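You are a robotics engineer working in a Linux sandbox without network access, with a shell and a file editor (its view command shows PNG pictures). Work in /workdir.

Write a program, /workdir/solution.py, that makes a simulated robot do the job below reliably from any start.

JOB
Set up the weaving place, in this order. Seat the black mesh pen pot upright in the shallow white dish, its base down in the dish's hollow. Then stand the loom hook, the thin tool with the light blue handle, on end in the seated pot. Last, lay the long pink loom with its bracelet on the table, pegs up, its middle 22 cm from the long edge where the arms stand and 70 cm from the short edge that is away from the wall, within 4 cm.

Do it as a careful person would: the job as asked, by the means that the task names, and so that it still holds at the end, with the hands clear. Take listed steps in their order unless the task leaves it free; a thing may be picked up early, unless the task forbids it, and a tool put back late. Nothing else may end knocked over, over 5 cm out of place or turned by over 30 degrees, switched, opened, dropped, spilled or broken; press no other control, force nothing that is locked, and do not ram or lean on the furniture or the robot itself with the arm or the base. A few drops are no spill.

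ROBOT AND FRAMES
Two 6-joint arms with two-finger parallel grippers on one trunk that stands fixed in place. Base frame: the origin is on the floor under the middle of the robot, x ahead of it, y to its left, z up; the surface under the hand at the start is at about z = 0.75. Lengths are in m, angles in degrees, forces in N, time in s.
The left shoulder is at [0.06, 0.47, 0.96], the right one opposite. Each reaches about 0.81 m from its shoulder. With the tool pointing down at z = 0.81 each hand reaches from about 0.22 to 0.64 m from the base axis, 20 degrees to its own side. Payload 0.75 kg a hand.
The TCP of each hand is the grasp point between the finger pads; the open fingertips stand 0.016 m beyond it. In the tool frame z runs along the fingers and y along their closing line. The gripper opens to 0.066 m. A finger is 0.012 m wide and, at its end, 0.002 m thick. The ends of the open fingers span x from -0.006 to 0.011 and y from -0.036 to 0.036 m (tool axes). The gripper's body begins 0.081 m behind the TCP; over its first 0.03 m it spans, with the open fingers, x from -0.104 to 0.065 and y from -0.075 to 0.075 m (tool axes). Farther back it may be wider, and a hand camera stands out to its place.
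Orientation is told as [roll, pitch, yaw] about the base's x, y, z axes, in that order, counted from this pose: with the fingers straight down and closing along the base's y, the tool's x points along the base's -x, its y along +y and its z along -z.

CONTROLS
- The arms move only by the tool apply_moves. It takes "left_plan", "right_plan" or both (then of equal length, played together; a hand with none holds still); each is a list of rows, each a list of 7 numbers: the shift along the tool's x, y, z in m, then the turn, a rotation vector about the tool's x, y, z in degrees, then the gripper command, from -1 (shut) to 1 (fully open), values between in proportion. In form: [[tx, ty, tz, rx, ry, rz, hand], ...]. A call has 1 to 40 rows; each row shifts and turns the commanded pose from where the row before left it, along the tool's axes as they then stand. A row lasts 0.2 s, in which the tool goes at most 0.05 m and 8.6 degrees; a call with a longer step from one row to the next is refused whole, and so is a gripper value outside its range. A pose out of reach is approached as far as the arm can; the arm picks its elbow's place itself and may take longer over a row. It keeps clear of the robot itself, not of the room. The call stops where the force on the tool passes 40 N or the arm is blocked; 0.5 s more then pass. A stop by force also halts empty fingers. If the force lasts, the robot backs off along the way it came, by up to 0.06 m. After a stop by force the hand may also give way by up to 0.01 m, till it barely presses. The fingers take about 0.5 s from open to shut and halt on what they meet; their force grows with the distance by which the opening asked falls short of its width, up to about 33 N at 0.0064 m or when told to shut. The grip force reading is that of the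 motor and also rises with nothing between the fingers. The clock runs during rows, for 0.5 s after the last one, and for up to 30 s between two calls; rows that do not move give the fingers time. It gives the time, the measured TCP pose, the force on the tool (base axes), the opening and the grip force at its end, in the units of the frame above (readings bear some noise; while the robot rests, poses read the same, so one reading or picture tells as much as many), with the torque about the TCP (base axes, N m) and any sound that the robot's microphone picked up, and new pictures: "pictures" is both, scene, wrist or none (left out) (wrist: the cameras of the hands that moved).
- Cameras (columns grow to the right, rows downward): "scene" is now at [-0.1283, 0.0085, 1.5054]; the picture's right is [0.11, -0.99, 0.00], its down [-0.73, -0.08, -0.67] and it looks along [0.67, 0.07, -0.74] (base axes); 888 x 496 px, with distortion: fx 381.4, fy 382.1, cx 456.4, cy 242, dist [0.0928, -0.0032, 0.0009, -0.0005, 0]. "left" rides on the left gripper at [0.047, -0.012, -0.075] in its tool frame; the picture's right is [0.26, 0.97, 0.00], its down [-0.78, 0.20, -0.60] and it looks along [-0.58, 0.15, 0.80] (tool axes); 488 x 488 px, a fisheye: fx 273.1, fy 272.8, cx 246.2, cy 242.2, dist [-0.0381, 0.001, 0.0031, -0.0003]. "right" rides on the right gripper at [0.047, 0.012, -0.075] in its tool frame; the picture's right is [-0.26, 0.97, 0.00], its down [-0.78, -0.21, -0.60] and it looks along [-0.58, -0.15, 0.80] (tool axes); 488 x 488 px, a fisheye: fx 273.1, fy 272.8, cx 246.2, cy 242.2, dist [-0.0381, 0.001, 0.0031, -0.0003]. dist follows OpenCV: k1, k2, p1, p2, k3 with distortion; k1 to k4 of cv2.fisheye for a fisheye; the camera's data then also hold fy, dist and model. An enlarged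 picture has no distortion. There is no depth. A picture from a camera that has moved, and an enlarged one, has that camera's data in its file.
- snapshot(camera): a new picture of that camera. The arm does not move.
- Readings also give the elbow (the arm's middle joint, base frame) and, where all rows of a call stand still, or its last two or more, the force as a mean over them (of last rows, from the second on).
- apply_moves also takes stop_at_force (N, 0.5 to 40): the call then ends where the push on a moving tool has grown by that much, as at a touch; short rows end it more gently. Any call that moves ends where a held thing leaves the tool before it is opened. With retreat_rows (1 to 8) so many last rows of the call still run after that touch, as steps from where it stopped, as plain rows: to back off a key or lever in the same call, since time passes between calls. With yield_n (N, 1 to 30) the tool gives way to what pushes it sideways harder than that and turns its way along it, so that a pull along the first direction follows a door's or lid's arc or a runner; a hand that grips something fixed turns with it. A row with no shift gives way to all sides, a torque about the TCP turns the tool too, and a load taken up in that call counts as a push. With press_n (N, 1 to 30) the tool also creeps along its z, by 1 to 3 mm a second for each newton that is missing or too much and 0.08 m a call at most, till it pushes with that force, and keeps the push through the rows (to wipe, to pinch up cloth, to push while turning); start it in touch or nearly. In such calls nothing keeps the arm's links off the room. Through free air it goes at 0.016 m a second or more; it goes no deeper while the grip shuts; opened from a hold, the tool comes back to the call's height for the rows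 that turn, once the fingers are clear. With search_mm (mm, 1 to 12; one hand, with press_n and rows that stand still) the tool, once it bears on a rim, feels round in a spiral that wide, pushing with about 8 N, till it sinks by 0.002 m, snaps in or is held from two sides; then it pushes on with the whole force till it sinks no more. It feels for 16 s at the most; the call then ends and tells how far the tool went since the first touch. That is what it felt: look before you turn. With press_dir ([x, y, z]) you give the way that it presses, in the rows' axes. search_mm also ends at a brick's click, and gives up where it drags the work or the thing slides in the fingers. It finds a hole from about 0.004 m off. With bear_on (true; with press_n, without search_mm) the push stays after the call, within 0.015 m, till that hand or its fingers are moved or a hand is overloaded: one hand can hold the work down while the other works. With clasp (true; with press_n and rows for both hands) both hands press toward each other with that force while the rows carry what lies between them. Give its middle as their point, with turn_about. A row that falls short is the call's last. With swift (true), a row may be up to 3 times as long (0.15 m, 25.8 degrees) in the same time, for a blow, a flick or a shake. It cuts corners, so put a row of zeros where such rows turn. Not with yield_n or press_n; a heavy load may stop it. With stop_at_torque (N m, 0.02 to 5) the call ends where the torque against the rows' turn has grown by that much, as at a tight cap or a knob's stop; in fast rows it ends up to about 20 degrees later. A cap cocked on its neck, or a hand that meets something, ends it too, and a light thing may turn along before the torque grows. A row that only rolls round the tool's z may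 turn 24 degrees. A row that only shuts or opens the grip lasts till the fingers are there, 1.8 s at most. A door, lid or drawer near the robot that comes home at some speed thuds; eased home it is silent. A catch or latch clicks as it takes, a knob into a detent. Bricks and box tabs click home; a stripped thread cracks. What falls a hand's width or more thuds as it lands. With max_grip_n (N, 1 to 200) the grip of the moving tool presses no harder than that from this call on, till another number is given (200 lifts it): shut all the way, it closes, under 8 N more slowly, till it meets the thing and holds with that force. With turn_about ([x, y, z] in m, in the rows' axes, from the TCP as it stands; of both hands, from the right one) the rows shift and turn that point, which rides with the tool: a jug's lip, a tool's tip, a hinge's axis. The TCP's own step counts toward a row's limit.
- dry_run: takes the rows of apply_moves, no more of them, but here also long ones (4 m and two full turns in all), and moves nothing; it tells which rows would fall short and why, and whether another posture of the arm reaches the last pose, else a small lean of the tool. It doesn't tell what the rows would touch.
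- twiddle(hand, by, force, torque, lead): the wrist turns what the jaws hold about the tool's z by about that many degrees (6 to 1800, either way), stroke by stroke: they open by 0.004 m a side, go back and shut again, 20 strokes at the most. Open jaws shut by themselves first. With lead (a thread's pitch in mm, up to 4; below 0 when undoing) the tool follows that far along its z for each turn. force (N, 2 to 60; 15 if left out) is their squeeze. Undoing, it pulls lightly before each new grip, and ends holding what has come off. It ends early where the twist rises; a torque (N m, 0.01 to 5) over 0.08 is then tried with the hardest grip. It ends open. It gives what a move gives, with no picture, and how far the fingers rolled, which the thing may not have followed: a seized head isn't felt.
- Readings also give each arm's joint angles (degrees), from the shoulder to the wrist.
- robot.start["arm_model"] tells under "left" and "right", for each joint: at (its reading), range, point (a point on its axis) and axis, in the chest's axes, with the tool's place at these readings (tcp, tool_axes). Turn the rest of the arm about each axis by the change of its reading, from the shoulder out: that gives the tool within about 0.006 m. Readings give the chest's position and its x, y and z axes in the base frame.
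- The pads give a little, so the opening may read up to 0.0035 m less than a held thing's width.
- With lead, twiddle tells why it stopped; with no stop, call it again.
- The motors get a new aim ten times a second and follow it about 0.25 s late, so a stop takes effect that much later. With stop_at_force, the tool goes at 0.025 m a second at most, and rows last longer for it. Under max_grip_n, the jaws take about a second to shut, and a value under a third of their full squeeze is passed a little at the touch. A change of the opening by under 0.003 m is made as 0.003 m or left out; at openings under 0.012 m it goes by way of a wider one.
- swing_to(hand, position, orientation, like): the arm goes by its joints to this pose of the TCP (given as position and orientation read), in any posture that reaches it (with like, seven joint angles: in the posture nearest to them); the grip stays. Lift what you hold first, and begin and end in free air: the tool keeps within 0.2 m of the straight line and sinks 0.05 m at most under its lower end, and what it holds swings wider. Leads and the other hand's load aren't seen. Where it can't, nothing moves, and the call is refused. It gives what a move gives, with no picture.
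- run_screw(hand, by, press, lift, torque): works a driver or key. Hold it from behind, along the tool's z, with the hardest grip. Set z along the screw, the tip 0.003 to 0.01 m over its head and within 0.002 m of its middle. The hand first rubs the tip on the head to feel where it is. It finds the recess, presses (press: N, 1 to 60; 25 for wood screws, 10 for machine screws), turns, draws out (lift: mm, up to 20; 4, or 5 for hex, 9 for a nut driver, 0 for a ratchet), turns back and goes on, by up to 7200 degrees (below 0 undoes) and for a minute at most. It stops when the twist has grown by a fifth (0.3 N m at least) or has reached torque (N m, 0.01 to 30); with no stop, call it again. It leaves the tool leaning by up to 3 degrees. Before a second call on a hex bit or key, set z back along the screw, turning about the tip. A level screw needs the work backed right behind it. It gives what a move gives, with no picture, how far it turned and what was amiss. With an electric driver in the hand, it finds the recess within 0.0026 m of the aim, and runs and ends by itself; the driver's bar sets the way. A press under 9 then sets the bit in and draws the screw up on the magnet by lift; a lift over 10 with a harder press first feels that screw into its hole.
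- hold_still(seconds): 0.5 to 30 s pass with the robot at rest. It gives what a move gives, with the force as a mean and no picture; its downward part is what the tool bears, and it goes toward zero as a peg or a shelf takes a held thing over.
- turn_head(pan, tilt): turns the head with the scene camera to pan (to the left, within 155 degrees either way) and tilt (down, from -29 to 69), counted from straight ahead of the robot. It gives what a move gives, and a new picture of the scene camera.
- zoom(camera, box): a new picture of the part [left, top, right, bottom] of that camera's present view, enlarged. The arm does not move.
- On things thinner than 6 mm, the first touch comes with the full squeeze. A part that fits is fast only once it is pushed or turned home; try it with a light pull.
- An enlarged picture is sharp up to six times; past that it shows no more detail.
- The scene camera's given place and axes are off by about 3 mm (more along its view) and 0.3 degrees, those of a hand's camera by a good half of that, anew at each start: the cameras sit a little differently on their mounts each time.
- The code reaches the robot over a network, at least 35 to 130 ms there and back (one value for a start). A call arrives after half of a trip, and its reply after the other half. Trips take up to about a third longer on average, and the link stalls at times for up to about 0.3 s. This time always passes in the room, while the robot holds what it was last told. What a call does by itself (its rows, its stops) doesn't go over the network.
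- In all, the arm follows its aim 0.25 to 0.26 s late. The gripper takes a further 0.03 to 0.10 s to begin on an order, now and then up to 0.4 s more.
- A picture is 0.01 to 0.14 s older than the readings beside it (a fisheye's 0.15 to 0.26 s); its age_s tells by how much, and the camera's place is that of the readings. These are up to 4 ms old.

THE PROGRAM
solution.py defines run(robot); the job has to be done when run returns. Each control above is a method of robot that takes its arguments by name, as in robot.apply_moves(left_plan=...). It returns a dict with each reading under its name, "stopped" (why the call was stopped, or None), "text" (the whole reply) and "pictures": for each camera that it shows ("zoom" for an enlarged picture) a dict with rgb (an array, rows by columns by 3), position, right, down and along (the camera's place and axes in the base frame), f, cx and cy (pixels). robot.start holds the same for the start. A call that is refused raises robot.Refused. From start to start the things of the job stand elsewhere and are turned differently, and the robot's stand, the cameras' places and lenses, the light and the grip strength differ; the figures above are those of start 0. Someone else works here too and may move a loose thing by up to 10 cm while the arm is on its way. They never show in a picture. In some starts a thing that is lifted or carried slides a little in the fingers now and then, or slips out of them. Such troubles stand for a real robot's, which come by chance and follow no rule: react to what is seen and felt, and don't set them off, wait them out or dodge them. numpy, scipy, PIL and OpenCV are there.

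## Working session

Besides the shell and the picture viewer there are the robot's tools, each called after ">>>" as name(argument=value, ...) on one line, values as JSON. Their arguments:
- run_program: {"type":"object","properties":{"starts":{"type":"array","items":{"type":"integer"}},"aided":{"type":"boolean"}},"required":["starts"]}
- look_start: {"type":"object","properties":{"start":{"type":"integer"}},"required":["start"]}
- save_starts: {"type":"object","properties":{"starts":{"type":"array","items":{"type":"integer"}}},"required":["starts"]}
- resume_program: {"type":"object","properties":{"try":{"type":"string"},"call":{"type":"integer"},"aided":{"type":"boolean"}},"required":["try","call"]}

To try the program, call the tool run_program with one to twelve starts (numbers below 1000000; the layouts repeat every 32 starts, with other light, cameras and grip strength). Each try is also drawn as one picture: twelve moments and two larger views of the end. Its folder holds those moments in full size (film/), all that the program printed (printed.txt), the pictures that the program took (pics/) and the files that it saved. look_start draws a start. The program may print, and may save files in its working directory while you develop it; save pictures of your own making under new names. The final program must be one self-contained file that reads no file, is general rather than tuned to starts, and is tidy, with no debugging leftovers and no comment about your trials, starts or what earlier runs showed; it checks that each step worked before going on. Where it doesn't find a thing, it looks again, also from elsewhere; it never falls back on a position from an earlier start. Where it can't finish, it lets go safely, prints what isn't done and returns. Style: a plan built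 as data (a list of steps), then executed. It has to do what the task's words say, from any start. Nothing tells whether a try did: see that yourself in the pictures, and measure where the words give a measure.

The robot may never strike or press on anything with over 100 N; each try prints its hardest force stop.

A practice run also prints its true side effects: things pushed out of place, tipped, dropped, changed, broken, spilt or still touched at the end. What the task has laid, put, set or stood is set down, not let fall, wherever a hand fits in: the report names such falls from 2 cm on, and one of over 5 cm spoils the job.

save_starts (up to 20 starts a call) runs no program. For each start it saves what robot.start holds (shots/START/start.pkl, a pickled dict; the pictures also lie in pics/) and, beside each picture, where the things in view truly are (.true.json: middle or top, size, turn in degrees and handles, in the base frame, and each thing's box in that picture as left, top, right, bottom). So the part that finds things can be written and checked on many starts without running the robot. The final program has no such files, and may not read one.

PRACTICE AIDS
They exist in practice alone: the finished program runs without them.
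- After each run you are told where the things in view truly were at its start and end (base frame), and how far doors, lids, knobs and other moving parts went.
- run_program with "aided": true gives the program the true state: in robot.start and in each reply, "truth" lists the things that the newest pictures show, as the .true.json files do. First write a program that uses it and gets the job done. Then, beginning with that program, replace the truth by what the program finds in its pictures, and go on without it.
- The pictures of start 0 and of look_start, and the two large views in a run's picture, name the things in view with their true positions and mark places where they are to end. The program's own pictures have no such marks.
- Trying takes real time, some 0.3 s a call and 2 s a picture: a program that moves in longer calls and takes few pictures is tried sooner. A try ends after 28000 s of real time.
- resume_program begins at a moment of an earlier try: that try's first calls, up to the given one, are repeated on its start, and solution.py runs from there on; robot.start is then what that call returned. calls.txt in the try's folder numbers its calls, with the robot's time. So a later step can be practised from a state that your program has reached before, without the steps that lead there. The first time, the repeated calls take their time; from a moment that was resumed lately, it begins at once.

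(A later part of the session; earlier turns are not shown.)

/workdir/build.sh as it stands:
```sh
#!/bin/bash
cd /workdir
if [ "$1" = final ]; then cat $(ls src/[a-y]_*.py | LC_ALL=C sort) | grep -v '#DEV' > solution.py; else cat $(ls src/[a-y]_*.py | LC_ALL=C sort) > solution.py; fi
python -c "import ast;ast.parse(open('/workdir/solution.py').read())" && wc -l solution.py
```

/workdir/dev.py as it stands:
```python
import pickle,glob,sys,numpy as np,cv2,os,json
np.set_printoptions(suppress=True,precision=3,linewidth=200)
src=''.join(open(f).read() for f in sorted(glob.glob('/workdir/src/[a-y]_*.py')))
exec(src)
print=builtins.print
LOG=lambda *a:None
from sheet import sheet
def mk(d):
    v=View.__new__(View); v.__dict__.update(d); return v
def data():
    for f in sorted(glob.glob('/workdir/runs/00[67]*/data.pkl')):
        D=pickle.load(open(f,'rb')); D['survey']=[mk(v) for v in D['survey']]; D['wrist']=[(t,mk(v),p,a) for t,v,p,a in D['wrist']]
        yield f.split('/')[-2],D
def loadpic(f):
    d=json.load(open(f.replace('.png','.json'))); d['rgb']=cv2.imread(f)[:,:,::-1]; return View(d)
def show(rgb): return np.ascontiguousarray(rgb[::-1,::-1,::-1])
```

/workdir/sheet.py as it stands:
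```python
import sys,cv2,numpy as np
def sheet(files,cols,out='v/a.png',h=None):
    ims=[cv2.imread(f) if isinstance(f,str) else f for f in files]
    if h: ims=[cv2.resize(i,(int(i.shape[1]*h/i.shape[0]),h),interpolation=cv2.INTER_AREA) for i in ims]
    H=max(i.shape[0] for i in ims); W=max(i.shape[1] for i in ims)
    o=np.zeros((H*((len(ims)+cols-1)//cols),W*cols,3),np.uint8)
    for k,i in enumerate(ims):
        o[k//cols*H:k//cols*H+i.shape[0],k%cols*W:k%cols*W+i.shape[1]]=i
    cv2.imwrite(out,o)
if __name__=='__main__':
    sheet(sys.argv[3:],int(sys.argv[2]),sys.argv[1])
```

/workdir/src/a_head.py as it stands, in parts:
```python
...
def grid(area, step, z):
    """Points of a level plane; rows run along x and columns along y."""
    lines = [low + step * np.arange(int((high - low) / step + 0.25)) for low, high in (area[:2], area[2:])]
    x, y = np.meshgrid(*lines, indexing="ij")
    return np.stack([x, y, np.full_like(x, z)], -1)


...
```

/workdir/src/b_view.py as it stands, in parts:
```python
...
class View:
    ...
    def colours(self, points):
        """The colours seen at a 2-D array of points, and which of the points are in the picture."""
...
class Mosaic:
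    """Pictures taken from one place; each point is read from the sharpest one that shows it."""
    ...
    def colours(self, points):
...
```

>>> run_program(starts=[126,100,121,1029], aided=true)

```text
start 126: the program ran to its end; ended at 199 s after 165 calls; force stops 0; side effects: none; picture: runs/022_start126/film.png
truly, at the start (base frame, m): pen pot middle [0.595, 0.081, 0.799], turned -15.0 degrees; dish top [0.36, 0.025, 0.758], turned -90.0 degrees; loom hook middle [0.34, -0.352, 0.756], turned -90.0 degrees; pink peg loom middle [0.37, -0.118, 0.765], turned -27.0 degrees; craft table top [0.58, -0.19, 0.75], turned -90.0 degrees; count key middle [0.434, 0.148, 0.78], slid to -0.0 (shut 0.0, open 0.002); clear key middle [0.436, 0.18, 0.78], slid to -0.0 (shut 0.0, open 0.002); rubber band middle [0.328, 0.124, 0.751]; rubber band middle [0.326, 0.147, 0.751]; rubber band middle [0.354, 0.124, 0.751]; rubber band middle [0.353, 0.145, 0.751]; rubber band middle [0.325, 0.102, 0.751]; rubber band middle [0.328, 0.171, 0.751]; band counter middle [0.42, 0.16, 0.764], turned 90.0 degrees; rubber band middle [0.354, 0.102, 0.751]; rubber band middle [0.353, 0.169, 0.751]
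truly, at the end (base frame, m): pen pot middle [0.36, 0.024, 0.814], turned -49.0 degrees; dish top [0.36, 0.024, 0.758], turned -90.0 degrees; loom hook middle [0.355, 0.027, 0.828], turned -44.0 degrees; pot top [0.362, 0.025, 0.769], turned -49.0 degrees; pink peg loom middle [0.516, -0.036, 0.765], turned -35.0 degrees; craft table top [0.58, -0.19, 0.75], turned -90.0 degrees; pencil middle [0.33, -0.53, 0.753], turned 180.0 degrees; clay pendant middle [0.388, -0.524, 0.753], turned -30.0 degrees; bead bowl middle [0.385, 0.36, 0.773], turned -90.0 degrees; felt dauber middle [0.465, -0.49, 0.782], turned -90.0 degrees; clay pendant middle [0.37, -0.604, 0.753], turned -130.0 degrees; bead scale middle [0.45, 0.535, 0.759], turned 90.0 degrees; gel pot lid middle [0.375, -0.675, 0.775], turned 90.0 degrees; blue lid middle [0.535, 0.385, 0.813], turned -90.0 degrees; pot of glazing gel middle [0.375, -0.675, 0.763], turned 90.0 degrees; tub of blue beads middle [0.535, 0.385, 0.783], turned -90.0 degrees
truly, parts that move: count key slides from 0 (shut) to 2 (open) mm: -0 at the start, -0 to -0 on the way, -0 at the end; clear key slides from 0 (shut) to 2 (open) mm: -0 at the start, -0 to -0 on the way, -0 at the end; ink pad lid turns from 0 (shut) to 180 (open) degrees: 180 at the start, 180 to 180 on the way, 180 at the end
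Trouble: the pot is no longer where it was

start 100: the program ran to its end; ended at 174 s after 144 calls; force stops 0; side effects: none; picture: runs/022_start100/film.png
truly, at the start (base frame, m): pen pot middle [0.607, 0.052, 0.799], turned 35.0 degrees; dish top [0.36, 0.025, 0.758], turned -90.0 degrees; loom hook middle [0.34, -0.365, 0.756], turned 88.0 degrees; pot top [0.607, 0.052, 0.754], turned 35.0 degrees; pink peg loom middle [0.37, -0.118, 0.765], turned -27.0 degrees; craft table top [0.58, -0.19, 0.75], turned -90.0 degrees; count key middle [0.434, 0.148, 0.78], slid to -0.0 (shut 0.0, open 0.002); starburst bracelet middle [0.37, -0.12, 0.774], turned -27.0 degrees; clear key middle [0.436, 0.18, 0.78], slid to -0.0 (shut 0.0, open 0.002); rubber band middle [0.354, 0.102, 0.751]; rubber band middle [0.354, 0.124, 0.751]; rubber band middle [0.325, 0.102, 0.751]; rubber band middle [0.328, 0.124, 0.751]; band counter middle [0.42, 0.16, 0.764], turned 90.0 degrees; rubber band middle [0.353, 0.146, 0.751]; rubber band middle [0.326, 0.147, 0.751]
truly, at the end (base frame, m): pen pot middle [0.36, 0.025, 0.814], turned 18.0 degrees; dish top [0.36, 0.025, 0.758], turned -90.0 degrees; loom hook middle [0.357, 0.03, 0.828], turned -41.0 degrees; pot top [0.36, 0.025, 0.769], turned 18.0 degrees; pink peg loom middle [0.519, -0.046, 0.765], turned -39.0 degrees; craft table top [0.58, -0.19, 0.75], turned -90.0 degrees; pencil middle [0.33, -0.53, 0.753], turned 180.0 degrees; clay pendant middle [0.388, -0.524, 0.753], turned -30.0 degrees; bead bowl middle [0.385, 0.36, 0.773], turned -90.0 degrees; felt dauber middle [0.465, -0.49, 0.782], turned -90.0 degrees; clay pendant middle [0.37, -0.604, 0.753], turned -130.0 degrees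; bead scale middle [0.45, 0.535, 0.759], turned 90.0 degrees; gel pot lid middle [0.375, -0.675, 0.775], turned 90.0 degrees; blue lid middle [0.535, 0.385, 0.813], turned -90.0 degrees; pot of glazing gel middle [0.375, -0.675, 0.763], turned 90.0 degrees; tub of blue beads middle [0.535, 0.385, 0.783], turned -90.0 degrees
truly, parts that move: count key slides from 0 (shut) to 2 (open) mm: -0 at the start, -0 to -0 on the way, -0 at the end; clear key slides from 0 (shut) to 2 (open) mm: -0 at the start, -0 to -0 on the way, -0 at the end; ink pad lid turns from 0 (shut) to 180 (open) degrees: 180 at the start, 180 to 180 on the way, 180 at the end

start 121: the program ran to its end; ended at 274 s after 220 calls; force stops 0; side effects: loom/cap came off; picture: runs/022_start121/film.png
truly, at the start (base frame, m): pen pot middle [0.656, 0.089, 0.799], turned 170.0 degrees; dish top [0.41, 0.025, 0.758], turned -90.0 degrees; loom hook middle [0.39, -0.352, 0.756], turned -90.0 degrees; pot top [0.656, 0.089, 0.754], turned 170.0 degrees; pink peg loom middle [0.42, -0.118, 0.765], turned -27.0 degrees; craft table top [0.63, -0.19, 0.75], turned -90.0 degrees; starburst bracelet middle [0.42, -0.12, 0.774], turned -27.0 degrees; bead scale tare button middle [0.586, 0.59, 0.769], slid to -0.0 (shut 0.0, open 0.002); bead scale middle [0.5, 0.535, 0.759], turned 90.0 degrees; bead dish middle [0.41, 0.025, 0.762], turned -90.0 degrees; clear bead box middle [0.525, -0.295, 0.76], turned -80.0 degrees; dial middle [0.71, 0.59, 0.798], turned to 0.0 degrees (shut 0.0, open 355.0); kitchen timer middle [0.71, 0.59, 0.767], turned 90.0 degrees; rubber band middle [0.375, 0.102, 0.751]; rubber band middle [0.378, 0.124, 0.751]; rubber band middle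 [0.404, 0.124, 0.751]
truly, at the end (base frame, m): pen pot middle [0.41, 0.025, 0.814], turned 147.0 degrees; dish top [0.41, 0.025, 0.758], turned -91.0 degrees; loom hook middle [0.412, 0.032, 0.828], turned -62.0 degrees; pot top [0.408, 0.025, 0.769], turned 147.0 degrees; pink peg loom middle [0.569, -0.042, 0.765], turned -40.0 degrees; craft table top [0.63, -0.19, 0.75], turned -90.0 degrees; pencil middle [0.38, -0.53, 0.753], turned 180.0 degrees; bead bowl middle [0.435, 0.36, 0.773], turned -90.0 degrees; clay pendant middle [0.438, -0.524, 0.753], turned -30.0 degrees; clay pendant middle [0.42, -0.604, 0.753], turned -130.0 degrees; felt dauber middle [0.515, -0.49, 0.782], turned -90.0 degrees; bead scale middle [0.5, 0.535, 0.759], turned 90.0 degrees; gel pot lid middle [0.425, -0.675, 0.775], turned 90.0 degrees; pot of glazing gel middle [0.425, -0.675, 0.763], turned 90.0 degrees; blue lid middle [0.585, 0.385, 0.813], turned -90.0 degrees; rubber band middle [0.377, 0.217, 0.751]
truly, parts that move: bead scale tare button slides from 0 (shut) to 2 (open) mm: -0 at the start, -0 to -0 on the way, -0 at the end; dial turns from 0 (shut) to 355 (open) degrees: 0 at the start, 0 to 0 on the way, 0 at the end; clear key slides from 0 (shut) to 2 (open) mm: -0 at the start, -0 to -0 on the way, -0 at the end; count key slides from 0 (shut) to 2 (open) mm: -0 at the start, -0 to -0 on the way, -0 at the end; ink pad lid turns from 0 (shut) to 180 (open) degrees: 180 at the start, 180 to 180 on the way, 180 at the end
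Trouble: the pot is no longer where it was
Trouble: the right arm stopped: stopped in row 7 (right hand): the held thing left the tool; the commanded pose is now the measured one
Trouble: the right arm stopped: stopped in row 5 (right hand): the held thing left the tool; the commanded pose is now the measured one

start 1029: the program ran to its end; ended at 210 s after 164 calls; force stops 0; side effects: none; picture: runs/022_start1029/film.png
truly, at the start (base frame, m): pen pot middle [0.512, 0.043, 0.799], turned 87.0 degrees; dish top [0.36, -0.025, 0.758], turned -90.0 degrees; loom hook middle [0.34, -0.402, 0.756], turned -90.0 degrees; pot top [0.512, 0.043, 0.754], turned 87.0 degrees; pink peg loom middle [0.37, -0.168, 0.765], turned -27.0 degrees; craft table top [0.58, -0.24, 0.75], turned -90.0 degrees; count key middle [0.434, 0.098, 0.78], slid to -0.0 (shut 0.0, open 0.002); clear key middle [0.436, 0.13, 0.78], slid to -0.0 (shut 0.0, open 0.002); band counter middle [0.42, 0.11, 0.764], turned 90.0 degrees; rubber band middle [0.354, 0.074, 0.751]; rubber band middle [0.328, 0.074, 0.751]; rubber band middle [0.353, 0.095, 0.751]; rubber band middle [0.326, 0.097, 0.751]; rubber band middle [0.354, 0.052, 0.751]; rubber band middle [0.325, 0.052, 0.751]; rubber band middle [0.353, 0.119, 0.751]
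truly, at the end (base frame, m): pen pot middle [0.361, -0.025, 0.814], turned 75.0 degrees; dish top [0.361, -0.025, 0.758], turned -90.0 degrees; loom hook middle [0.355, -0.032, 0.828], turned 4.0 degrees; pot top [0.362, -0.025, 0.769], turned 75.0 degrees; pink peg loom middle [0.519, -0.09, 0.765], turned -35.0 degrees; craft table top [0.58, -0.24, 0.75], turned -90.0 degrees; pencil middle [0.33, -0.58, 0.753], turned 180.0 degrees; clay pendant middle [0.388, -0.574, 0.753], turned -30.0 degrees; bead scale middle [0.45, 0.485, 0.759], turned 90.0 degrees; felt dauber middle [0.465, -0.54, 0.782], turned -90.0 degrees; bead bowl middle [0.385, 0.31, 0.773], turned -90.0 degrees; loom band middle [0.407, -0.3, 0.761], turned -86.0 degrees; clay pendant middle [0.37, -0.654, 0.753], turned -130.0 degrees; loom band middle [0.423, -0.303, 0.765], turned -106.0 degrees; loom band middle [0.41, -0.301, 0.76], turned -88.0 degrees; loom band middle [0.414, -0.3, 0.761], turned -93.0 degrees
truly, parts that move: count key slides from 0 (shut) to 2 (open) mm: -0 at the start, -0 to -0 on the way, -0 at the end; clear key slides from 0 (shut) to 2 (open) mm: -0 at the start, -0 to -0 on the way, -0 at the end; ink pad lid turns from 0 (shut) to 180 (open) degrees: 180 at the start, 180 to 180 on the way, 180 at the end; bead scale tare button slides from 0 (shut) to 2 (open) mm: -0 at the start, -0 to -0 on the way, -0 at the end
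Trouble: the pot is no longer where it was
```

```bash
cd /workdir && ./build.sh final; for s in 126 100 121 1029; do echo == $s; grep -h "engaged\|Trouble\|Going\|held pot\|pot down" runs/022_start$s/log.txt | cut -c1-75 | head -14; done
```

```text
1185 solution.py
== 126
Going to seat the pen pot in the dish.
Trouble: the pot is no longer where it was
Going to seat the pen pot in the dish.
   TRUTH held pot est-true [ 6.3 -0.7  0.6] tilt 9 yaw -23.0 [0.825, 0.937]
   engaged 0.034 Pot(foot=array([ 0.035, -0.038,  0.073]), axis=array([-0.3
   TRUTH held pot est-true [ 4.8 -0.8  0.6] tilt 0 yaw -39.0 [0.833, 0.931]
   engaged 0.034 Pot(foot=array([ 0.036, -0.039,  0.072]), axis=array([-0.3
   TRUTH held pot est-true [ 6.2 -0.5  1.5] tilt 0 yaw -40.0 [0.777, 0.875]
   engaged 0.031 Pot(foot=array([ 0.036, -0.039,  0.073]), axis=array([-0.3
   TRUTH pot down est-true [ 7.  -0.4  0.7] tilt 3 yaw -49.0 [0.762, 0.866]
Going to stand the loom hook in the pot.
Going to lay the loom in its place.
== 100
Going to seat the pen pot in the dish.
   TRUTH held pot est-true [-1.4 -2.2 -1.6] tilt 6 yaw 38.0 [0.821, 0.927]
   engaged 0.026 Pot(foot=array([ 0.05 , -0.038,  0.07 ]), axis=array([-0.5
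   TRUTH held pot est-true [-1.1 -1.8  0.3] tilt 0 yaw 18.0 [0.828, 0.927]
   engaged 0.026 Pot(foot=array([ 0.051, -0.039,  0.069]), axis=array([-0.5
   TRUTH held pot est-true [-2.5 -2.9  0.3] tilt 0 yaw 18.0 [0.777, 0.876]
   engaged 0.025 Pot(foot=array([ 0.051, -0.04 ,  0.07 ]), axis=array([-0.5
   TRUTH pot down est-true [-2.7 -1.7 -0.3] tilt 1 yaw 18.0 [0.765, 0.864]
Going to stand the loom hook in the pot.
Going to lay the loom in its place.
== 121
Going to seat the pen pot in the dish.
Trouble: the pot is no longer where it was
Going to seat the pen pot in the dish.
   TRUTH held pot est-true [-1.4  6.7 -1.1] tilt 2 yaw 167.0 [0.835, 0.936]
   engaged 0.034 Pot(foot=array([ 0.044, -0.039,  0.066]), axis=array([-0.4
   TRUTH held pot est-true [-0.2  5.7 -0.8] tilt 0 yaw 146.0 [0.833, 0.932]
   engaged 0.034 Pot(foot=array([ 0.043, -0.039,  0.067]), axis=array([-0.4
   TRUTH held pot est-true [-0.8  4.9 -0.2] tilt 0 yaw 146.0 [0.775, 0.874]
   engaged 0.035 Pot(foot=array([ 0.043, -0.04 ,  0.066]), axis=array([-0.4
   TRUTH pot down est-true [-1.   5.4 -0.6] tilt 1 yaw 148.0 [0.764, 0.864]
Going to stand the loom hook in the pot.
Trouble: the right arm stopped: stopped in row 7 (right hand): the held thi
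Going to stand the loom hook in the pot.
Going to lay the loom in its place.
== 1029
Going to seat the pen pot in the dish.
Trouble: the pot is no longer where it was
Going to seat the pen pot in the dish.
   TRUTH held pot est-true [ 2.3  6.6 -0.2] tilt 4 yaw 90.0 [0.827, 0.931]
   engaged 0.028 Pot(foot=array([ 0.048, -0.038,  0.069]), axis=array([-0.5
   TRUTH held pot est-true [1.6 4.6 0.5] tilt 0 yaw 72.0 [0.826, 0.924]
   engaged 0.028 Pot(foot=array([ 0.048, -0.037,  0.069]), axis=array([-0.5
   TRUTH held pot est-true [-0.4  3.6  0.8] tilt 0 yaw 73.0 [0.775, 0.874]
   engaged 0.027 Pot(foot=array([ 0.048, -0.039,  0.07 ]), axis=array([-0.5
   TRUTH pot down est-true [-0.2  3.5  0.4] tilt 0 yaw 74.0 [0.766, 0.864]
Going to stand the loom hook in the pot.
Going to lay the loom in its place.
```

```bash
cd /workdir && awk '/Going to lay/{p=1} p' runs/022_start121/log.txt | grep -v "trace_pot\|dish fits\|seated\|standing" | cut -c1-150 | head -60; python - <<'E'
exec(open('/workdir/dev.py').read())
p='runs/022_start121/pics/'
fs=sorted(glob.glob(p+'*.png')); names=[os.path.basename(f) for f in fs]
ims=[]
for i,n in enumerate(names):
    if n.endswith('scene.png') and i+5<len(names) and all(names[i+k].endswith('zoom.png') for k in range(1,6)):
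        m=Mosaic([loadpic(f) for f in fs[i:i+5]]); print(n)
        ims.append(show(m.colours(grid((0.3,0.74,-0.36,0.14),0.0008,0.76))[0]))
sheet(ims[-4:],2)
E
```

```text
Going to lay the loom in its place.
   goal [0. 0. 0.] 50.77 62.77
   move 203.2 right [ 0.364 -0.17   0.99 ] [ 25.2  -3.5 -22.1] err [-0.3 -0.2  1.5] [-0.2 -0.  -0.4] open 0.066
   look right True [ 0.07   3.014 -0.539] [-4.555  1.629  4.388]
   move 206.8 right [ 0.417 -0.117  0.888] [ 23.6  -3.4 -21.3] err [-0.4 -0.1 -0.3] [-0.1  0.1 -0.1] open 0.066
   look right True [ 0.715 -1.873  1.187] [-4.685  0.058  3.508]
   trace_loom 123 0 0
   move 209.8 right [ 0.417 -0.117  0.828] [ 23.6  -4.5 -22.5] err [ 0.7  0.8 -0.3] [ 0.   0.1 -0.2] open 0.066
   look right True [ 0.767 -6.836  1.092] [-3.748  0.09   4.347]
   trace_loom 113 0 0
   move 212.2 right [ 0.418 -0.117  0.81 ] [ 23.4  -5.6 -23.6] err [0.2 0.4 0.2] [-0.1  0.4 -0.2] open 0.066
   move 213.8 right [ 0.418 -0.117  0.776] [ 23.4  -5.6 -23.6] err [-0.3  0.5 -0.9] [-0.4  0.1  0.2] open 0.066
   move 215.2 right [ 0.418 -0.117  0.766] [ 23.4  -5.6 -23.6] err [0.6 0.6 2.1] [ 0.1  0.  -0.1] open 0.066
   touched 0.132 [2.91, 1.89, 12.99]
   move 216.4 right [ 0.418 -0.117  0.771] [ 23.4  -5.6 -23.6] err [ 0.  -0.8 -1.3] [-0.1  0.3  0.3] open 0.066
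   closed 0.046 33.2
   move 219.6 right [ 0.431 -0.124  0.772] [ 23.1  -6.4 -25.4] err [-0.6 -1.2 -1.7] [-0.4  0.4 -0.2] open 0.046
   STOP [('stopped', 'stopped in row 5 (right hand): the held thing left the tool; the commanded pose is now the measured one'), ('time', 221.6), ('ri
Trouble: the right arm stopped: stopped in row 5 (right hand): the held thing left the tool; the commanded pose is now the measured one
   move 226.8 right [ 0.432 -0.124  0.99 ] [ 23.1  -6.4 -25.4] err [-0.6  0.4 10.2] [ 1.2 -0.3  0.1] open 0.024
   TRUTH pot est-true [-1.5  4.5 -0. ] tilt 2 yaw 147.0 [0.763, 0.865]
   trace_loom 173 0 0
   laid? [ 0.433 -0.112  0.75 ] [ 0.569 -0.034  0.75 ] 57.597
Going to lay the loom in its place.
   goal [0. 0. 0.] 49.597 57.597
   move 237.2 right [ 0.373 -0.172  0.99 ] [ 25.9  -4.2 -19. ] err [ 1.8 -0.4 -0. ] [-0.1  0.  -0.5] open 0.066
   look right True [ 1.898 -9.319  1.558] [-2.841 -0.064  4.936]
   move 240.7 right [ 0.429 -0.119  0.888] [ 26.   -2.2 -17. ] err [0.7 0.6 0.1] [-0.1 -0.6 -0.2] open 0.066
   look right True [ 1.293 -2.741  1.34 ] [-4.539 -0.098  3.652]
   trace_loom 176 0 0
   move 243.6 right [ 0.428 -0.119  0.828] [ 26.2  -3.6 -18.3] err [0.7 0.1 0.5] [-0.1 -0.1 -0.4] open 0.066
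   look right True [ 1.407 -7.673  0.544] [-3.31   0.126  4.571]
   trace_loom 191 0 0
   move 246.1 right [ 0.429 -0.119  0.81 ] [ 26.   -4.8 -19.4] err [1.7 0.7 0.3] [-0.1  0.2 -0.5] open 0.066
   move 247.7 right [ 0.429 -0.119  0.776] [ 26.   -4.8 -19.4] err [ 1.  -0.4  0.4] [-0.2  0.  -0. ] open 0.066
   move 249.1 right [ 0.429 -0.119  0.766] [ 26.   -4.8 -19.4] err [ 0.6 -0.   1.9] [-0.1  0.2  0.2] open 0.066
   touched -0.11 [3.9, 1.77, 8.32]
   move 250.3 right [ 0.429 -0.119  0.77 ] [ 26.   -4.8 -19.4] err [-0.4 -0.3 -0.8] [-0.1 -0.2 -0.3] open 0.066
   closed 0.046 32.8
   move 253.4 right [ 0.429 -0.119  0.798] [ 26.   -4.8 -19.4] err [-0.6 -0.7 -3.3] [-0.5  0.   0.1] open 0.046
   move 256.7 right [ 0.563 -0.04   0.798] [ 26.5  -2.1 -13.8] err [-1.1 -1.6 -4.2] [-0.5 -0.1  0.1] open 0.046
   look right True [  2.256 -10.348   0.698] [-2.346 -0.014  5.102]
   TRUTH loom over goal est-true [3.8 9.1 5. ] tilt 2 yaw -38.0 [0.773, 0.806]
   move 259.4 right [ 0.563 -0.04   0.78 ] [ 26.8  -0.1 -12.1] err [ 0.8  0.9 -0.6] [ 0.1 -0.2 -0. ] open 0.046
   move 260.8 right [ 0.563 -0.04   0.768] [ 26.8  -0.1 -12.1] err [0.1 0.7 2.9] [ 0.3 -0.1 -0.1] open 0.046
   TRUTH loom down est-true [0.8 8.1 0. ] tilt 0 yaw -40.0 [0.75, 0.78]
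   move 264.7 right [ 0.546 -0.061  0.822] [ 26.8  -0.1 -12.1] err [ 1.2 -0.4  1.2] [ 0.1  0.  -0.3] open 0.066
   move 268.1 right [ 0.528 -0.077  0.99 ] [ 26.8  -0.1 -12.1] err [-0.4 -0.1 -0.2] [-0.1  0.1  0.2] open 0.066
   TRUTH pot est-true [-1.3  4.7 -0. ] tilt 2 yaw 147.0 [0.763, 0.865]
   trace_loom 287 0 0
   laid? [ 0.571 -0.032  0.75 ] [ 0.569 -0.034  0.75 ] 49.753
005_scene.png
027_scene.png
075_scene.png
110_scene.png
168_scene.png
197_scene.png
231_scene.png
```

View /workdir/v/a.png

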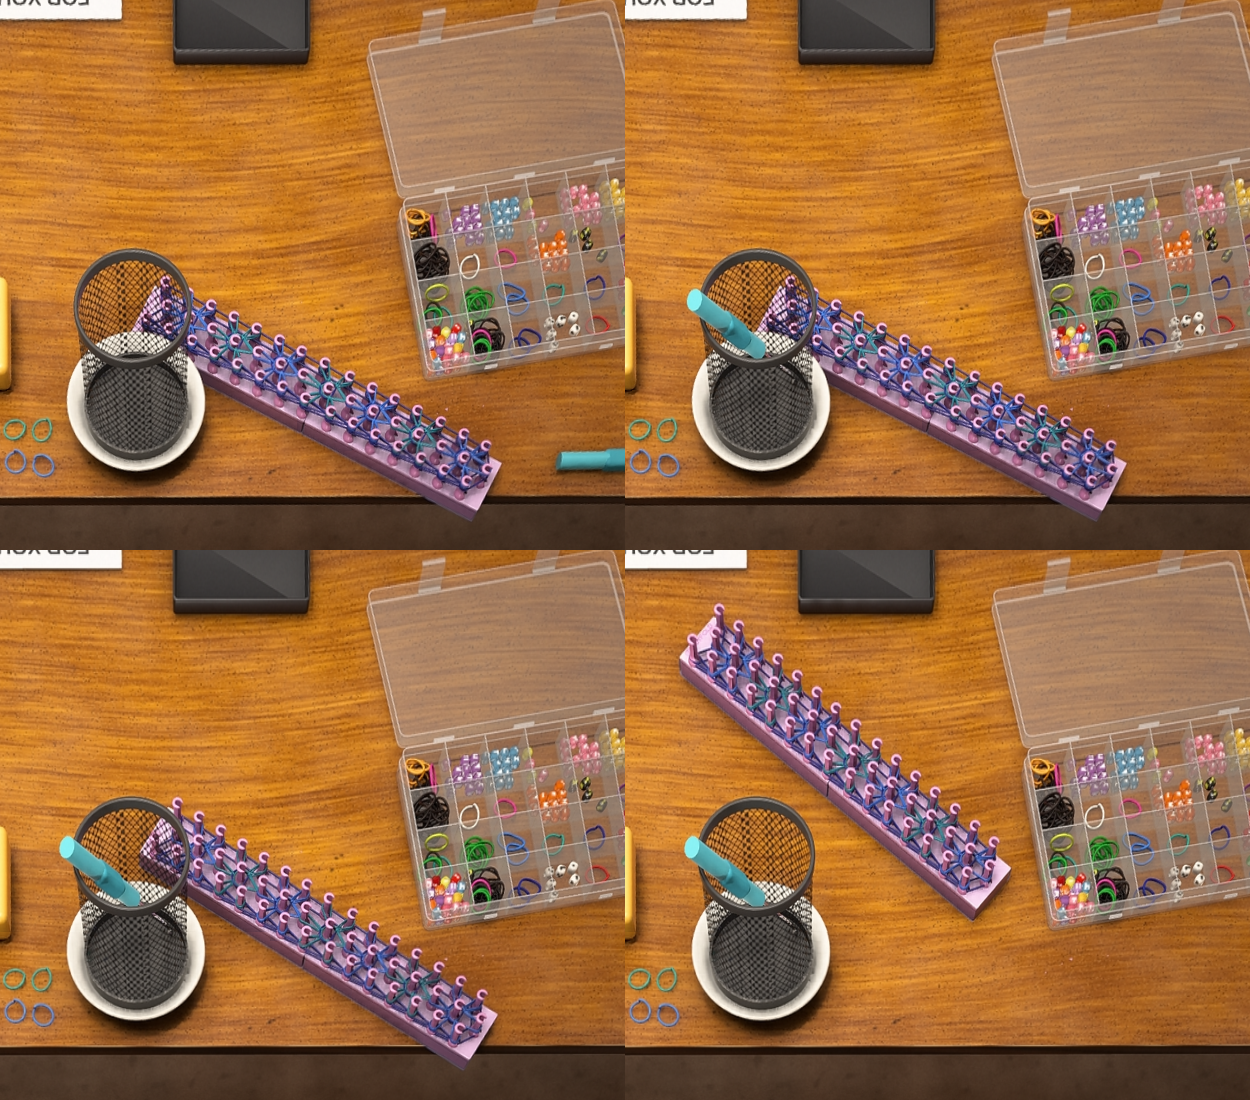

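```bash
cd /workdir && python - <<'E'
import json,glob
seen=set()
for f in sorted(glob.glob('shots/*/pics/*.true.json'))[:12]:
    d=json.load(open(f)); d=d if isinstance(d,list) else d.get('things',d)
    for t in d:
        n=t.get('name')
        if n and ('peg loom' in n or 'starburst' in n) and n not in seen: seen.add(n); print(t)
E
grep -h "STOP" runs/022_start121/log.txt | cut -c1-900; for f in runs/01[5-7]*/log.txt runs/02*/log.txt; do awk -v f=$f '/Going to/{s=$3} /left the tool/&&/Trouble/{print f,s}' $f; done; grep -h "closed 0.04" runs/01[5-7]*/log.txt | awk '{print $2}' | sort | uniq -c; grep -n "closed" src/*.py
```

```text
{'name': 'pink peg loom', 'centre': [0.37, -0.118, 0.765], 'size': [0.046, 0.312, 0.03], 'yaw': -27.0, 'tilt': 0, 'foot_top_z': [0.75, 0.78], 'box': [12, 44, 197, 216]}
{'name': 'starburst bracelet', 'centre': [0.37, -0.12, 0.774], 'size': [0.04, 0.295, 0.008], 'yaw': -27.0, 'tilt': 0, 'foot_top_z': [0.77, 0.779], 'box': [13, 52, 191, 213]}
   STOP [('stopped', 'stopped in row 7 (right hand): the held thing left the tool; the commanded pose is now the measured one'), ('time', 120.0), ('right_position', [0.3922, -0.2932, 0.9314]), ('right_orientation', [-1.0, -0.4, 91.1]), ('right_wrist_force', [-0.4, -0.9, 1.1]), ('right_torque', [-0.02, 0.23, -0.04]), ('right_opening', 0.0), ('right_gripper_force', 25.8), ('right_joint angles', [28.1, 7.3, 0.0, 106.0, -0.2, 65.7, -63.0]), ('right_elbow', [0.146, -0.4238, 1.25]), ("right joints allow a turn about the tool's z of", [230.0, -110.0])] ['head pan, tilt: [-8.0, 54.0]', 'stopped in row 7 (right hand): the held thing left the tool; the commanded pose is now the measured one']
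   STOP [('stopped', 'stopped in row 5 (right hand): the held thing left the tool; the commanded pose is now the measured one'), ('time', 221.6), ('right_position', [0.424, -0.1195, 0.7968]), ('right_orientation', [-4.6, -23.3, 69.1]), ('right_wrist_force', [-3.9, -3.0, -1.4]), ('right_mean force', [-2.28, -0.93, -9.34]), ('right_torque', [0.25, -0.31, -0.11]), ('right_opening', 0.0), ('right_gripper_force', 26.1), ('right_joint angles', [41.4, 31.6, 0.0, 101.3, 15.4, 25.0, -39.5]), ('right_elbow', [0.2159, -0.3331, 1.184]), ("right joints allow a turn about the tool's z of", [210.0, -130.0])] ['heard: pop', 'stopped in row 5 (right hand): the held thing left the tool; the commanded pose is now the measured one']
runs/015_start1/log.txt lay
runs/015_start25/log.txt stand
runs/015_start25/log.txt stand
runs/015_start6/log.txt stand
runs/015_start6/log.txt stand
runs/016_start18/log.txt stand
runs/020_start122/log.txt lay
runs/022_start121/log.txt stand
runs/022_start121/log.txt lay
      2 0.045
     23 0.046
src/e_job.py:77:        LOG('   closed',arm.opening,arm.reply[arm.side+'_gripper_force'])#DEV
```

```bash
cd /workdir && ls src && wc -l src/* && cat build.sh ed.py && cat src/a_*.py src/b_*.py
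```

```text
a_head.py
a_zdev.py
b_view.py
c_find.py
d_arm.py
e_job.py
z_collect.py
   79 src/a_head.py
   12 src/a_zdev.py
  171 src/b_view.py
  344 src/c_find.py
  239 src/d_arm.py
  388 src/e_job.py
   47 src/z_collect.py
 1280 total
#!/bin/bash
cd /workdir
if [ "$1" = final ]; then cat $(ls src/[a-y]_*.py | LC_ALL=C sort) | grep -v '#DEV' > solution.py; else cat $(ls src/[a-y]_*.py | LC_ALL=C sort) > solution.py; fi
python -c "import ast;ast.parse(open('/workdir/solution.py').read())" && wc -l solution.py
def sub(f,a,b):
    f='/workdir/src/'+f; s=open(f).read(); assert s.count(a)==1,(s.count(a),a); open(f,'w').write(s.replace(a,b))
def between(f,a,b,new):
    f='/workdir/src/'+f; s=open(f).read(); assert s.count(a)==1,(s.count(a),a); i=s.index(a); j=s.index(b,i); open(f,'w').write(s[:i]+new+s[j:])
"""Set up the weaving place: pen pot into the dish, hook into the pot, loom to its place.

The head camera maps the table top. A hand camera's picture is matched to the wood grain of that
map, which tells where the hand truly is, so the things and the hands are measured in one frame.
"""
from collections import namedtuple
from contextlib import suppress

import cv2
import numpy as np
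from scipy.optimize import least_squares
from scipy.spatial.transform import Rotation
from scipy.stats import theilslopes

# Lengths in m, angles in degrees.
TABLE_Z, TRAVEL_Z = 0.75, 0.99
POT_RADIUS, POT_HEIGHT, POT_WALL = 0.040, 0.098, 0.003
DISH_RADIUS, DISH_HEIGHT, SEAT_HEIGHT = 0.055, 0.024, 0.015
HOOK_LENGTH, HANDLE_LENGTH, HANDLE_WIDTH = 0.143, 0.086, 0.012
LOOM_LENGTH, LOOM_WIDTH = 0.312, 0.046
FROM_LONG_EDGE, FROM_SHORT_EDGE, LOOM_TOLERANCE = 0.22, 0.70, 0.04
FINGERTIP, FULL_OPENING = 0.018, 0.066
WORK_AREA = (0.20, 0.86, -0.66, 0.44)
UP = np.array([0.0, 0.0, 1.0])


class Trouble(Exception):
    """An attempt at a step did not work out."""


def turn(axes, *angles):
    return Rotation.from_euler(axes, angles if len(axes) > 1 else angles[0], degrees=True).as_matrix()


def heading(vector):
    return float(np.degrees(np.arctan2(vector[1], vector[0])))


def toward(angle):
    return np.array([np.cos(np.radians(angle)), np.sin(np.radians(angle)), 0.0])


def wrap(angle, period=360.0):
    return (angle + period / 2) % period - period / 2


def at_height(point, z):
    return np.array([point[0], point[1], z])


def apart(a, b):
    """Distance between two points as seen from above."""
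    return float(np.hypot(a[0] - b[0], a[1] - b[1]))


def unit(vector):
    return vector / np.linalg.norm(vector, axis=-1, keepdims=True)


def around(point, reach):
    return point[0] - reach, point[0] + reach, point[1] - reach, point[1] + reach


def grid(area, step, z):
    """Points of a level plane; rows run along x and columns along y."""
    lines = [low + step * np.arange(int((high - low) / step + 0.25)) for low, high in (area[:2], area[2:])]
    x, y = np.meshgrid(*lines, indexing="ij")
    return np.stack([x, y, np.full_like(x, z)], -1)


def plane(origin, first, firsts, second, seconds):
    """Points at given distances from an origin along two directions (rows, columns)."""
    return origin + np.asarray(firsts)[:, None, None] * first + np.asarray(seconds)[:, None] * second


def blur(image, sigma):
    return cv2.GaussianBlur(image, (0, 0), sigma)


import pickle,builtins#DEV
np.set_printoptions(suppress=True,precision=3,linewidth=200)#DEV
LEADS=[];CASES=[]#DEV
def LOG(*a):#DEV
    with open('log.txt','a') as f: builtins.print(*[np.round(x,3) if isinstance(x,(np.ndarray,float,np.floating)) else x for x in a],file=f)#DEV
def print(*a):#DEV
    LOG(*a)#DEV
    if not str(a[0]).startswith('Going'): builtins.print(*a)#DEV
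def TRUTH(arm,tag,est,name=None):#DEV
    if 'truth' not in arm.robot.start or name is None or est is None: return#DEV
    T={t['name']:t for t in arm.robot.snapshot(camera='scene')['truth']}#DEV
    if name in T: LOG('   TRUTH',tag,'est-true',(1000*(est-np.array(T[name]['centre']))).round(1),'tilt',T[name]['tilt'],'yaw',T[name]['yaw'],T[name]['foot_top_z'])#DEV
# ---------------------------------------------------------------- pictures

class View:
    """One picture with its camera."""

    def __init__(self, picture):
        self.rgb = np.ascontiguousarray(picture["rgb"], dtype=np.uint8)
        self.position = np.array(picture["position"], float)
        axes = np.array([picture["right"], picture["down"], picture["along"]], float).T
        self.axes = Rotation.from_matrix(axes).as_matrix()
        self.focal = np.array([picture["f"], picture.get("fy", picture["f"])])
        self.middle = np.array([picture["cx"], picture["cy"]])
        self.fisheye = picture.get("model") == "fisheye"
        self.dist = np.array(picture.get("dist", np.zeros(5)), float)

    def project(self, points):
        q, k = (np.asarray(points, float) - self.position) @ self.axes, self.dist
        if self.fisheye:
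            r = np.hypot(q[..., 0], q[..., 1]) + 1e-12
            t = np.minimum(np.arctan2(r, q[..., 2]), 1.5)
            s = t * t
            n = q[..., :2] * (t * (1 + s * (k[0] + s * (k[1] + s * (k[2] + s * k[3])))) / r)[..., None]
        else:
            n = q[..., :2] / np.maximum(q[..., 2:], 1e-3)
            if k.any():
                x, y = n[..., 0], n[..., 1]
                s = np.minimum(x * x + y * y, 6)
                gain = 1 + s * (k[0] + s * (k[1] + s * k[4]))
                n = np.stack([x * gain + 2 * k[2] * x * y + k[3] * (s + 2 * x * x),
                              y * gain + 2 * k[3] * x * y + k[2] * (s + 2 * y * y)], -1)
        return n * self.focal + self.middle

    def colours(self, points):
        """The colours seen at a 2-D array of points, and which of the points are in the picture."""
        pixels = self.project(points).astype(np.float32)
        seen = ((pixels >= 1) & (pixels <= np.array(self.rgb.shape[1::-1]) - 2)).all(-1)
        if self.fisheye:
            seen &= (((pixels - self.middle) / self.focal) ** 2).sum(-1) < 1.0
        return cv2.remap(self.rgb, pixels, None, cv2.INTER_LINEAR) * seen[..., None], seen


class Mosaic:
    """Pictures taken from one place; each point is read from the sharpest one that shows it."""

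    def __init__(self, views):
        self.views = sorted(views, key=lambda view: view.focal[0])
        self.position = views[0].position

    def colours(self, points):
        rgb, seen = self.views[0].colours(points)
        for view in self.views[1:]:
            more, inside = view.colours(points)
            rgb[inside] = more[inside]
            seen |= inside
        return rgb, seen


def hsv(rgb):
    return cv2.split(cv2.cvtColor(rgb, cv2.COLOR_RGB2HSV))


def is_wood(rgb):
    hue, saturation, value = hsv(blur(rgb, 1))
    return (hue >= 8) & (hue <= 21) & (saturation > 150) & (value > 35)


def wood_grain(rgb, mask):
    """The fine pattern of the wood, free of shadows and brightness."""
    weight = mask.astype(np.float32)

    def mean(image, sigma):
        return blur(image * weight, sigma) / (blur(weight, sigma) + 1e-4)

    level = np.log(rgb[..., :2].astype(np.float32).sum(-1) + 20)
    fine = mean(level, 0.8) - mean(level, 4)
    return fine / np.sqrt(mean(fine * fine, 10) + 1e-5) * weight


def shrink(mask, size):
    return cv2.erode(mask.astype(np.uint8), np.ones((size, size), np.uint8))


class TableMap:
    """The wood grain of the table as seen from above, to which hand cameras are matched."""

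    STEP = 0.001
    ROUNDS = ((24, 45, 4.0), (20, 8, 2.0), (16, 4, 1.2))  # half patch, search, tolerance (map steps)

    def __init__(self, mosaic):
        self.points = grid(WORK_AREA, self.STEP, TABLE_Z)
        rgb, _ = mosaic.colours(self.points)
        self.grain = wood_grain(rgb, shrink(is_wood(rgb), 3))

    def register(self, view, axis):
        """Correct the view's camera pose; False, and no change, if the grain does not match.

        The pose may be far off about the given axis, so several turns about it are tried.
        """
        position, axes = view.position, view.axes
        for angle in (0, 6, -6, 12, -12):
            view.position, view.axes = position, Rotation.from_rotvec(np.radians(angle) * axis).as_matrix() @ axes
            for half, search, tolerance in self.ROUNDS:
                seen, mapped = self._match(view, half, search)
                agreeing = self._fit(view, seen, mapped, tolerance) if len(seen) >= 6 else 0
                if agreeing < 6:
                    break
            turned = np.degrees(Rotation.from_matrix(view.axes @ axes.T).magnitude())
            near = turned < 18 and np.linalg.norm(view.position - position) < 0.04
            if near and agreeing >= max(20, 0.6 * len(seen)):
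                return True
        view.position, view.axes = position, axes
        return False

    def _match(self, view, half, search):
        """Where patches of the view seem to lie on the table, and where the map has them."""
        centre = (view.position[:2] + 0.05 * view.axes[:2, 2] - self.points[0, 0, :2]) / self.STEP
        low = np.maximum(centre.astype(int) - 260, 0)
        points = self.points[low[0]:low[0] + 520, low[1]:low[1] + 520]
        if min(points.shape[:2]) < 4 * half:
            return [], []
        rgb, _ = view.colours(points)
        usable = shrink(is_wood(rgb) & (unit(view.position - points)[..., 2] > 0.42), 5)
        grain = wood_grain(rgb, usable)
        padded = np.pad(self.grain, search)
        size, seen, mapped = 2 * half, [], []
        for i in range(0, grain.shape[0] - size, half):
            for j in range(0, grain.shape[1] - size, half):
                if usable[i:i + size, j:j + size].mean() < 0.6:
                    continue
                patch = grain[i:i + size, j:j + size]
                window = padded[low[0] + i:, low[1] + j:][:size + 2 * search, :size + 2 * search]
                score = cv2.matchTemplate(window, patch, cv2.TM_CCORR) / ((patch * patch).sum() + 1e-6)
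                if score.max() > 0.2:
                    seen.append(points[i + half, j + half])
                    mapped.append(seen[-1] + self.STEP * np.append(peak(score) - search, 0))
        return np.array(seen), np.array(mapped)

    def _fit(self, view, seen, mapped, tolerance):
        """Move the camera so that the patches land on their matches; how many then agree."""
        rays = seen - view.position

        def misfit(change):
            place, way = view.position + change[:3], Rotation.from_rotvec(change[3:]).apply(rays)
            return (place + way * ((TABLE_Z - place[2]) / way[:, 2:]) - mapped)[:, :2] / self.STEP

        start = misfit(np.zeros(6))
        slope = np.stack([(misfit(1e-4 * axis) - start) / 1e-4 for axis in np.eye(6)], -1)
        prior = np.diag([100.0] * 3 + [10.0] * 3)
        random, guesses = np.random.default_rng(0), []
        for _ in range(200):
            few = random.choice(len(seen), 3, replace=False)
            a = slope[few].reshape(-1, 6)
            guesses.append(-np.linalg.solve(a.T @ a + prior @ prior, a.T @ start[few].ravel()))
        guess = min(guesses, key=lambda g: np.minimum(((start + slope @ g) ** 2).sum(1), tolerance ** 2).sum())
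        change = least_squares(lambda c: np.r_[misfit(c).ravel(), 0.3 * prior @ c], guess, loss="cauchy",
                               f_scale=tolerance / 2, x_scale=[0.001] * 3 + [0.005] * 3).x
        agreeing = int((np.linalg.norm(misfit(change), axis=1) < tolerance).sum())
        view.position = view.position + change[:3]
        view.axes = Rotation.from_rotvec(change[3:]).as_matrix() @ view.axes
        return agreeing


def peak(score):
    """Row and column of the highest score, to a fraction of a step."""
    i, j = np.unravel_index(score.argmax(), score.shape)
    if not (0 < i < score.shape[0] - 1 and 0 < j < score.shape[1] - 1):
        return np.array([i, j], float)
    lines = score[i - 1:i + 2, j], score[i, j - 1:j + 2]
    return np.array([i, j]) + [0.5 * (a - c) / (a - 2 * b + c - 1e-9) for a, b, c in lines]
```

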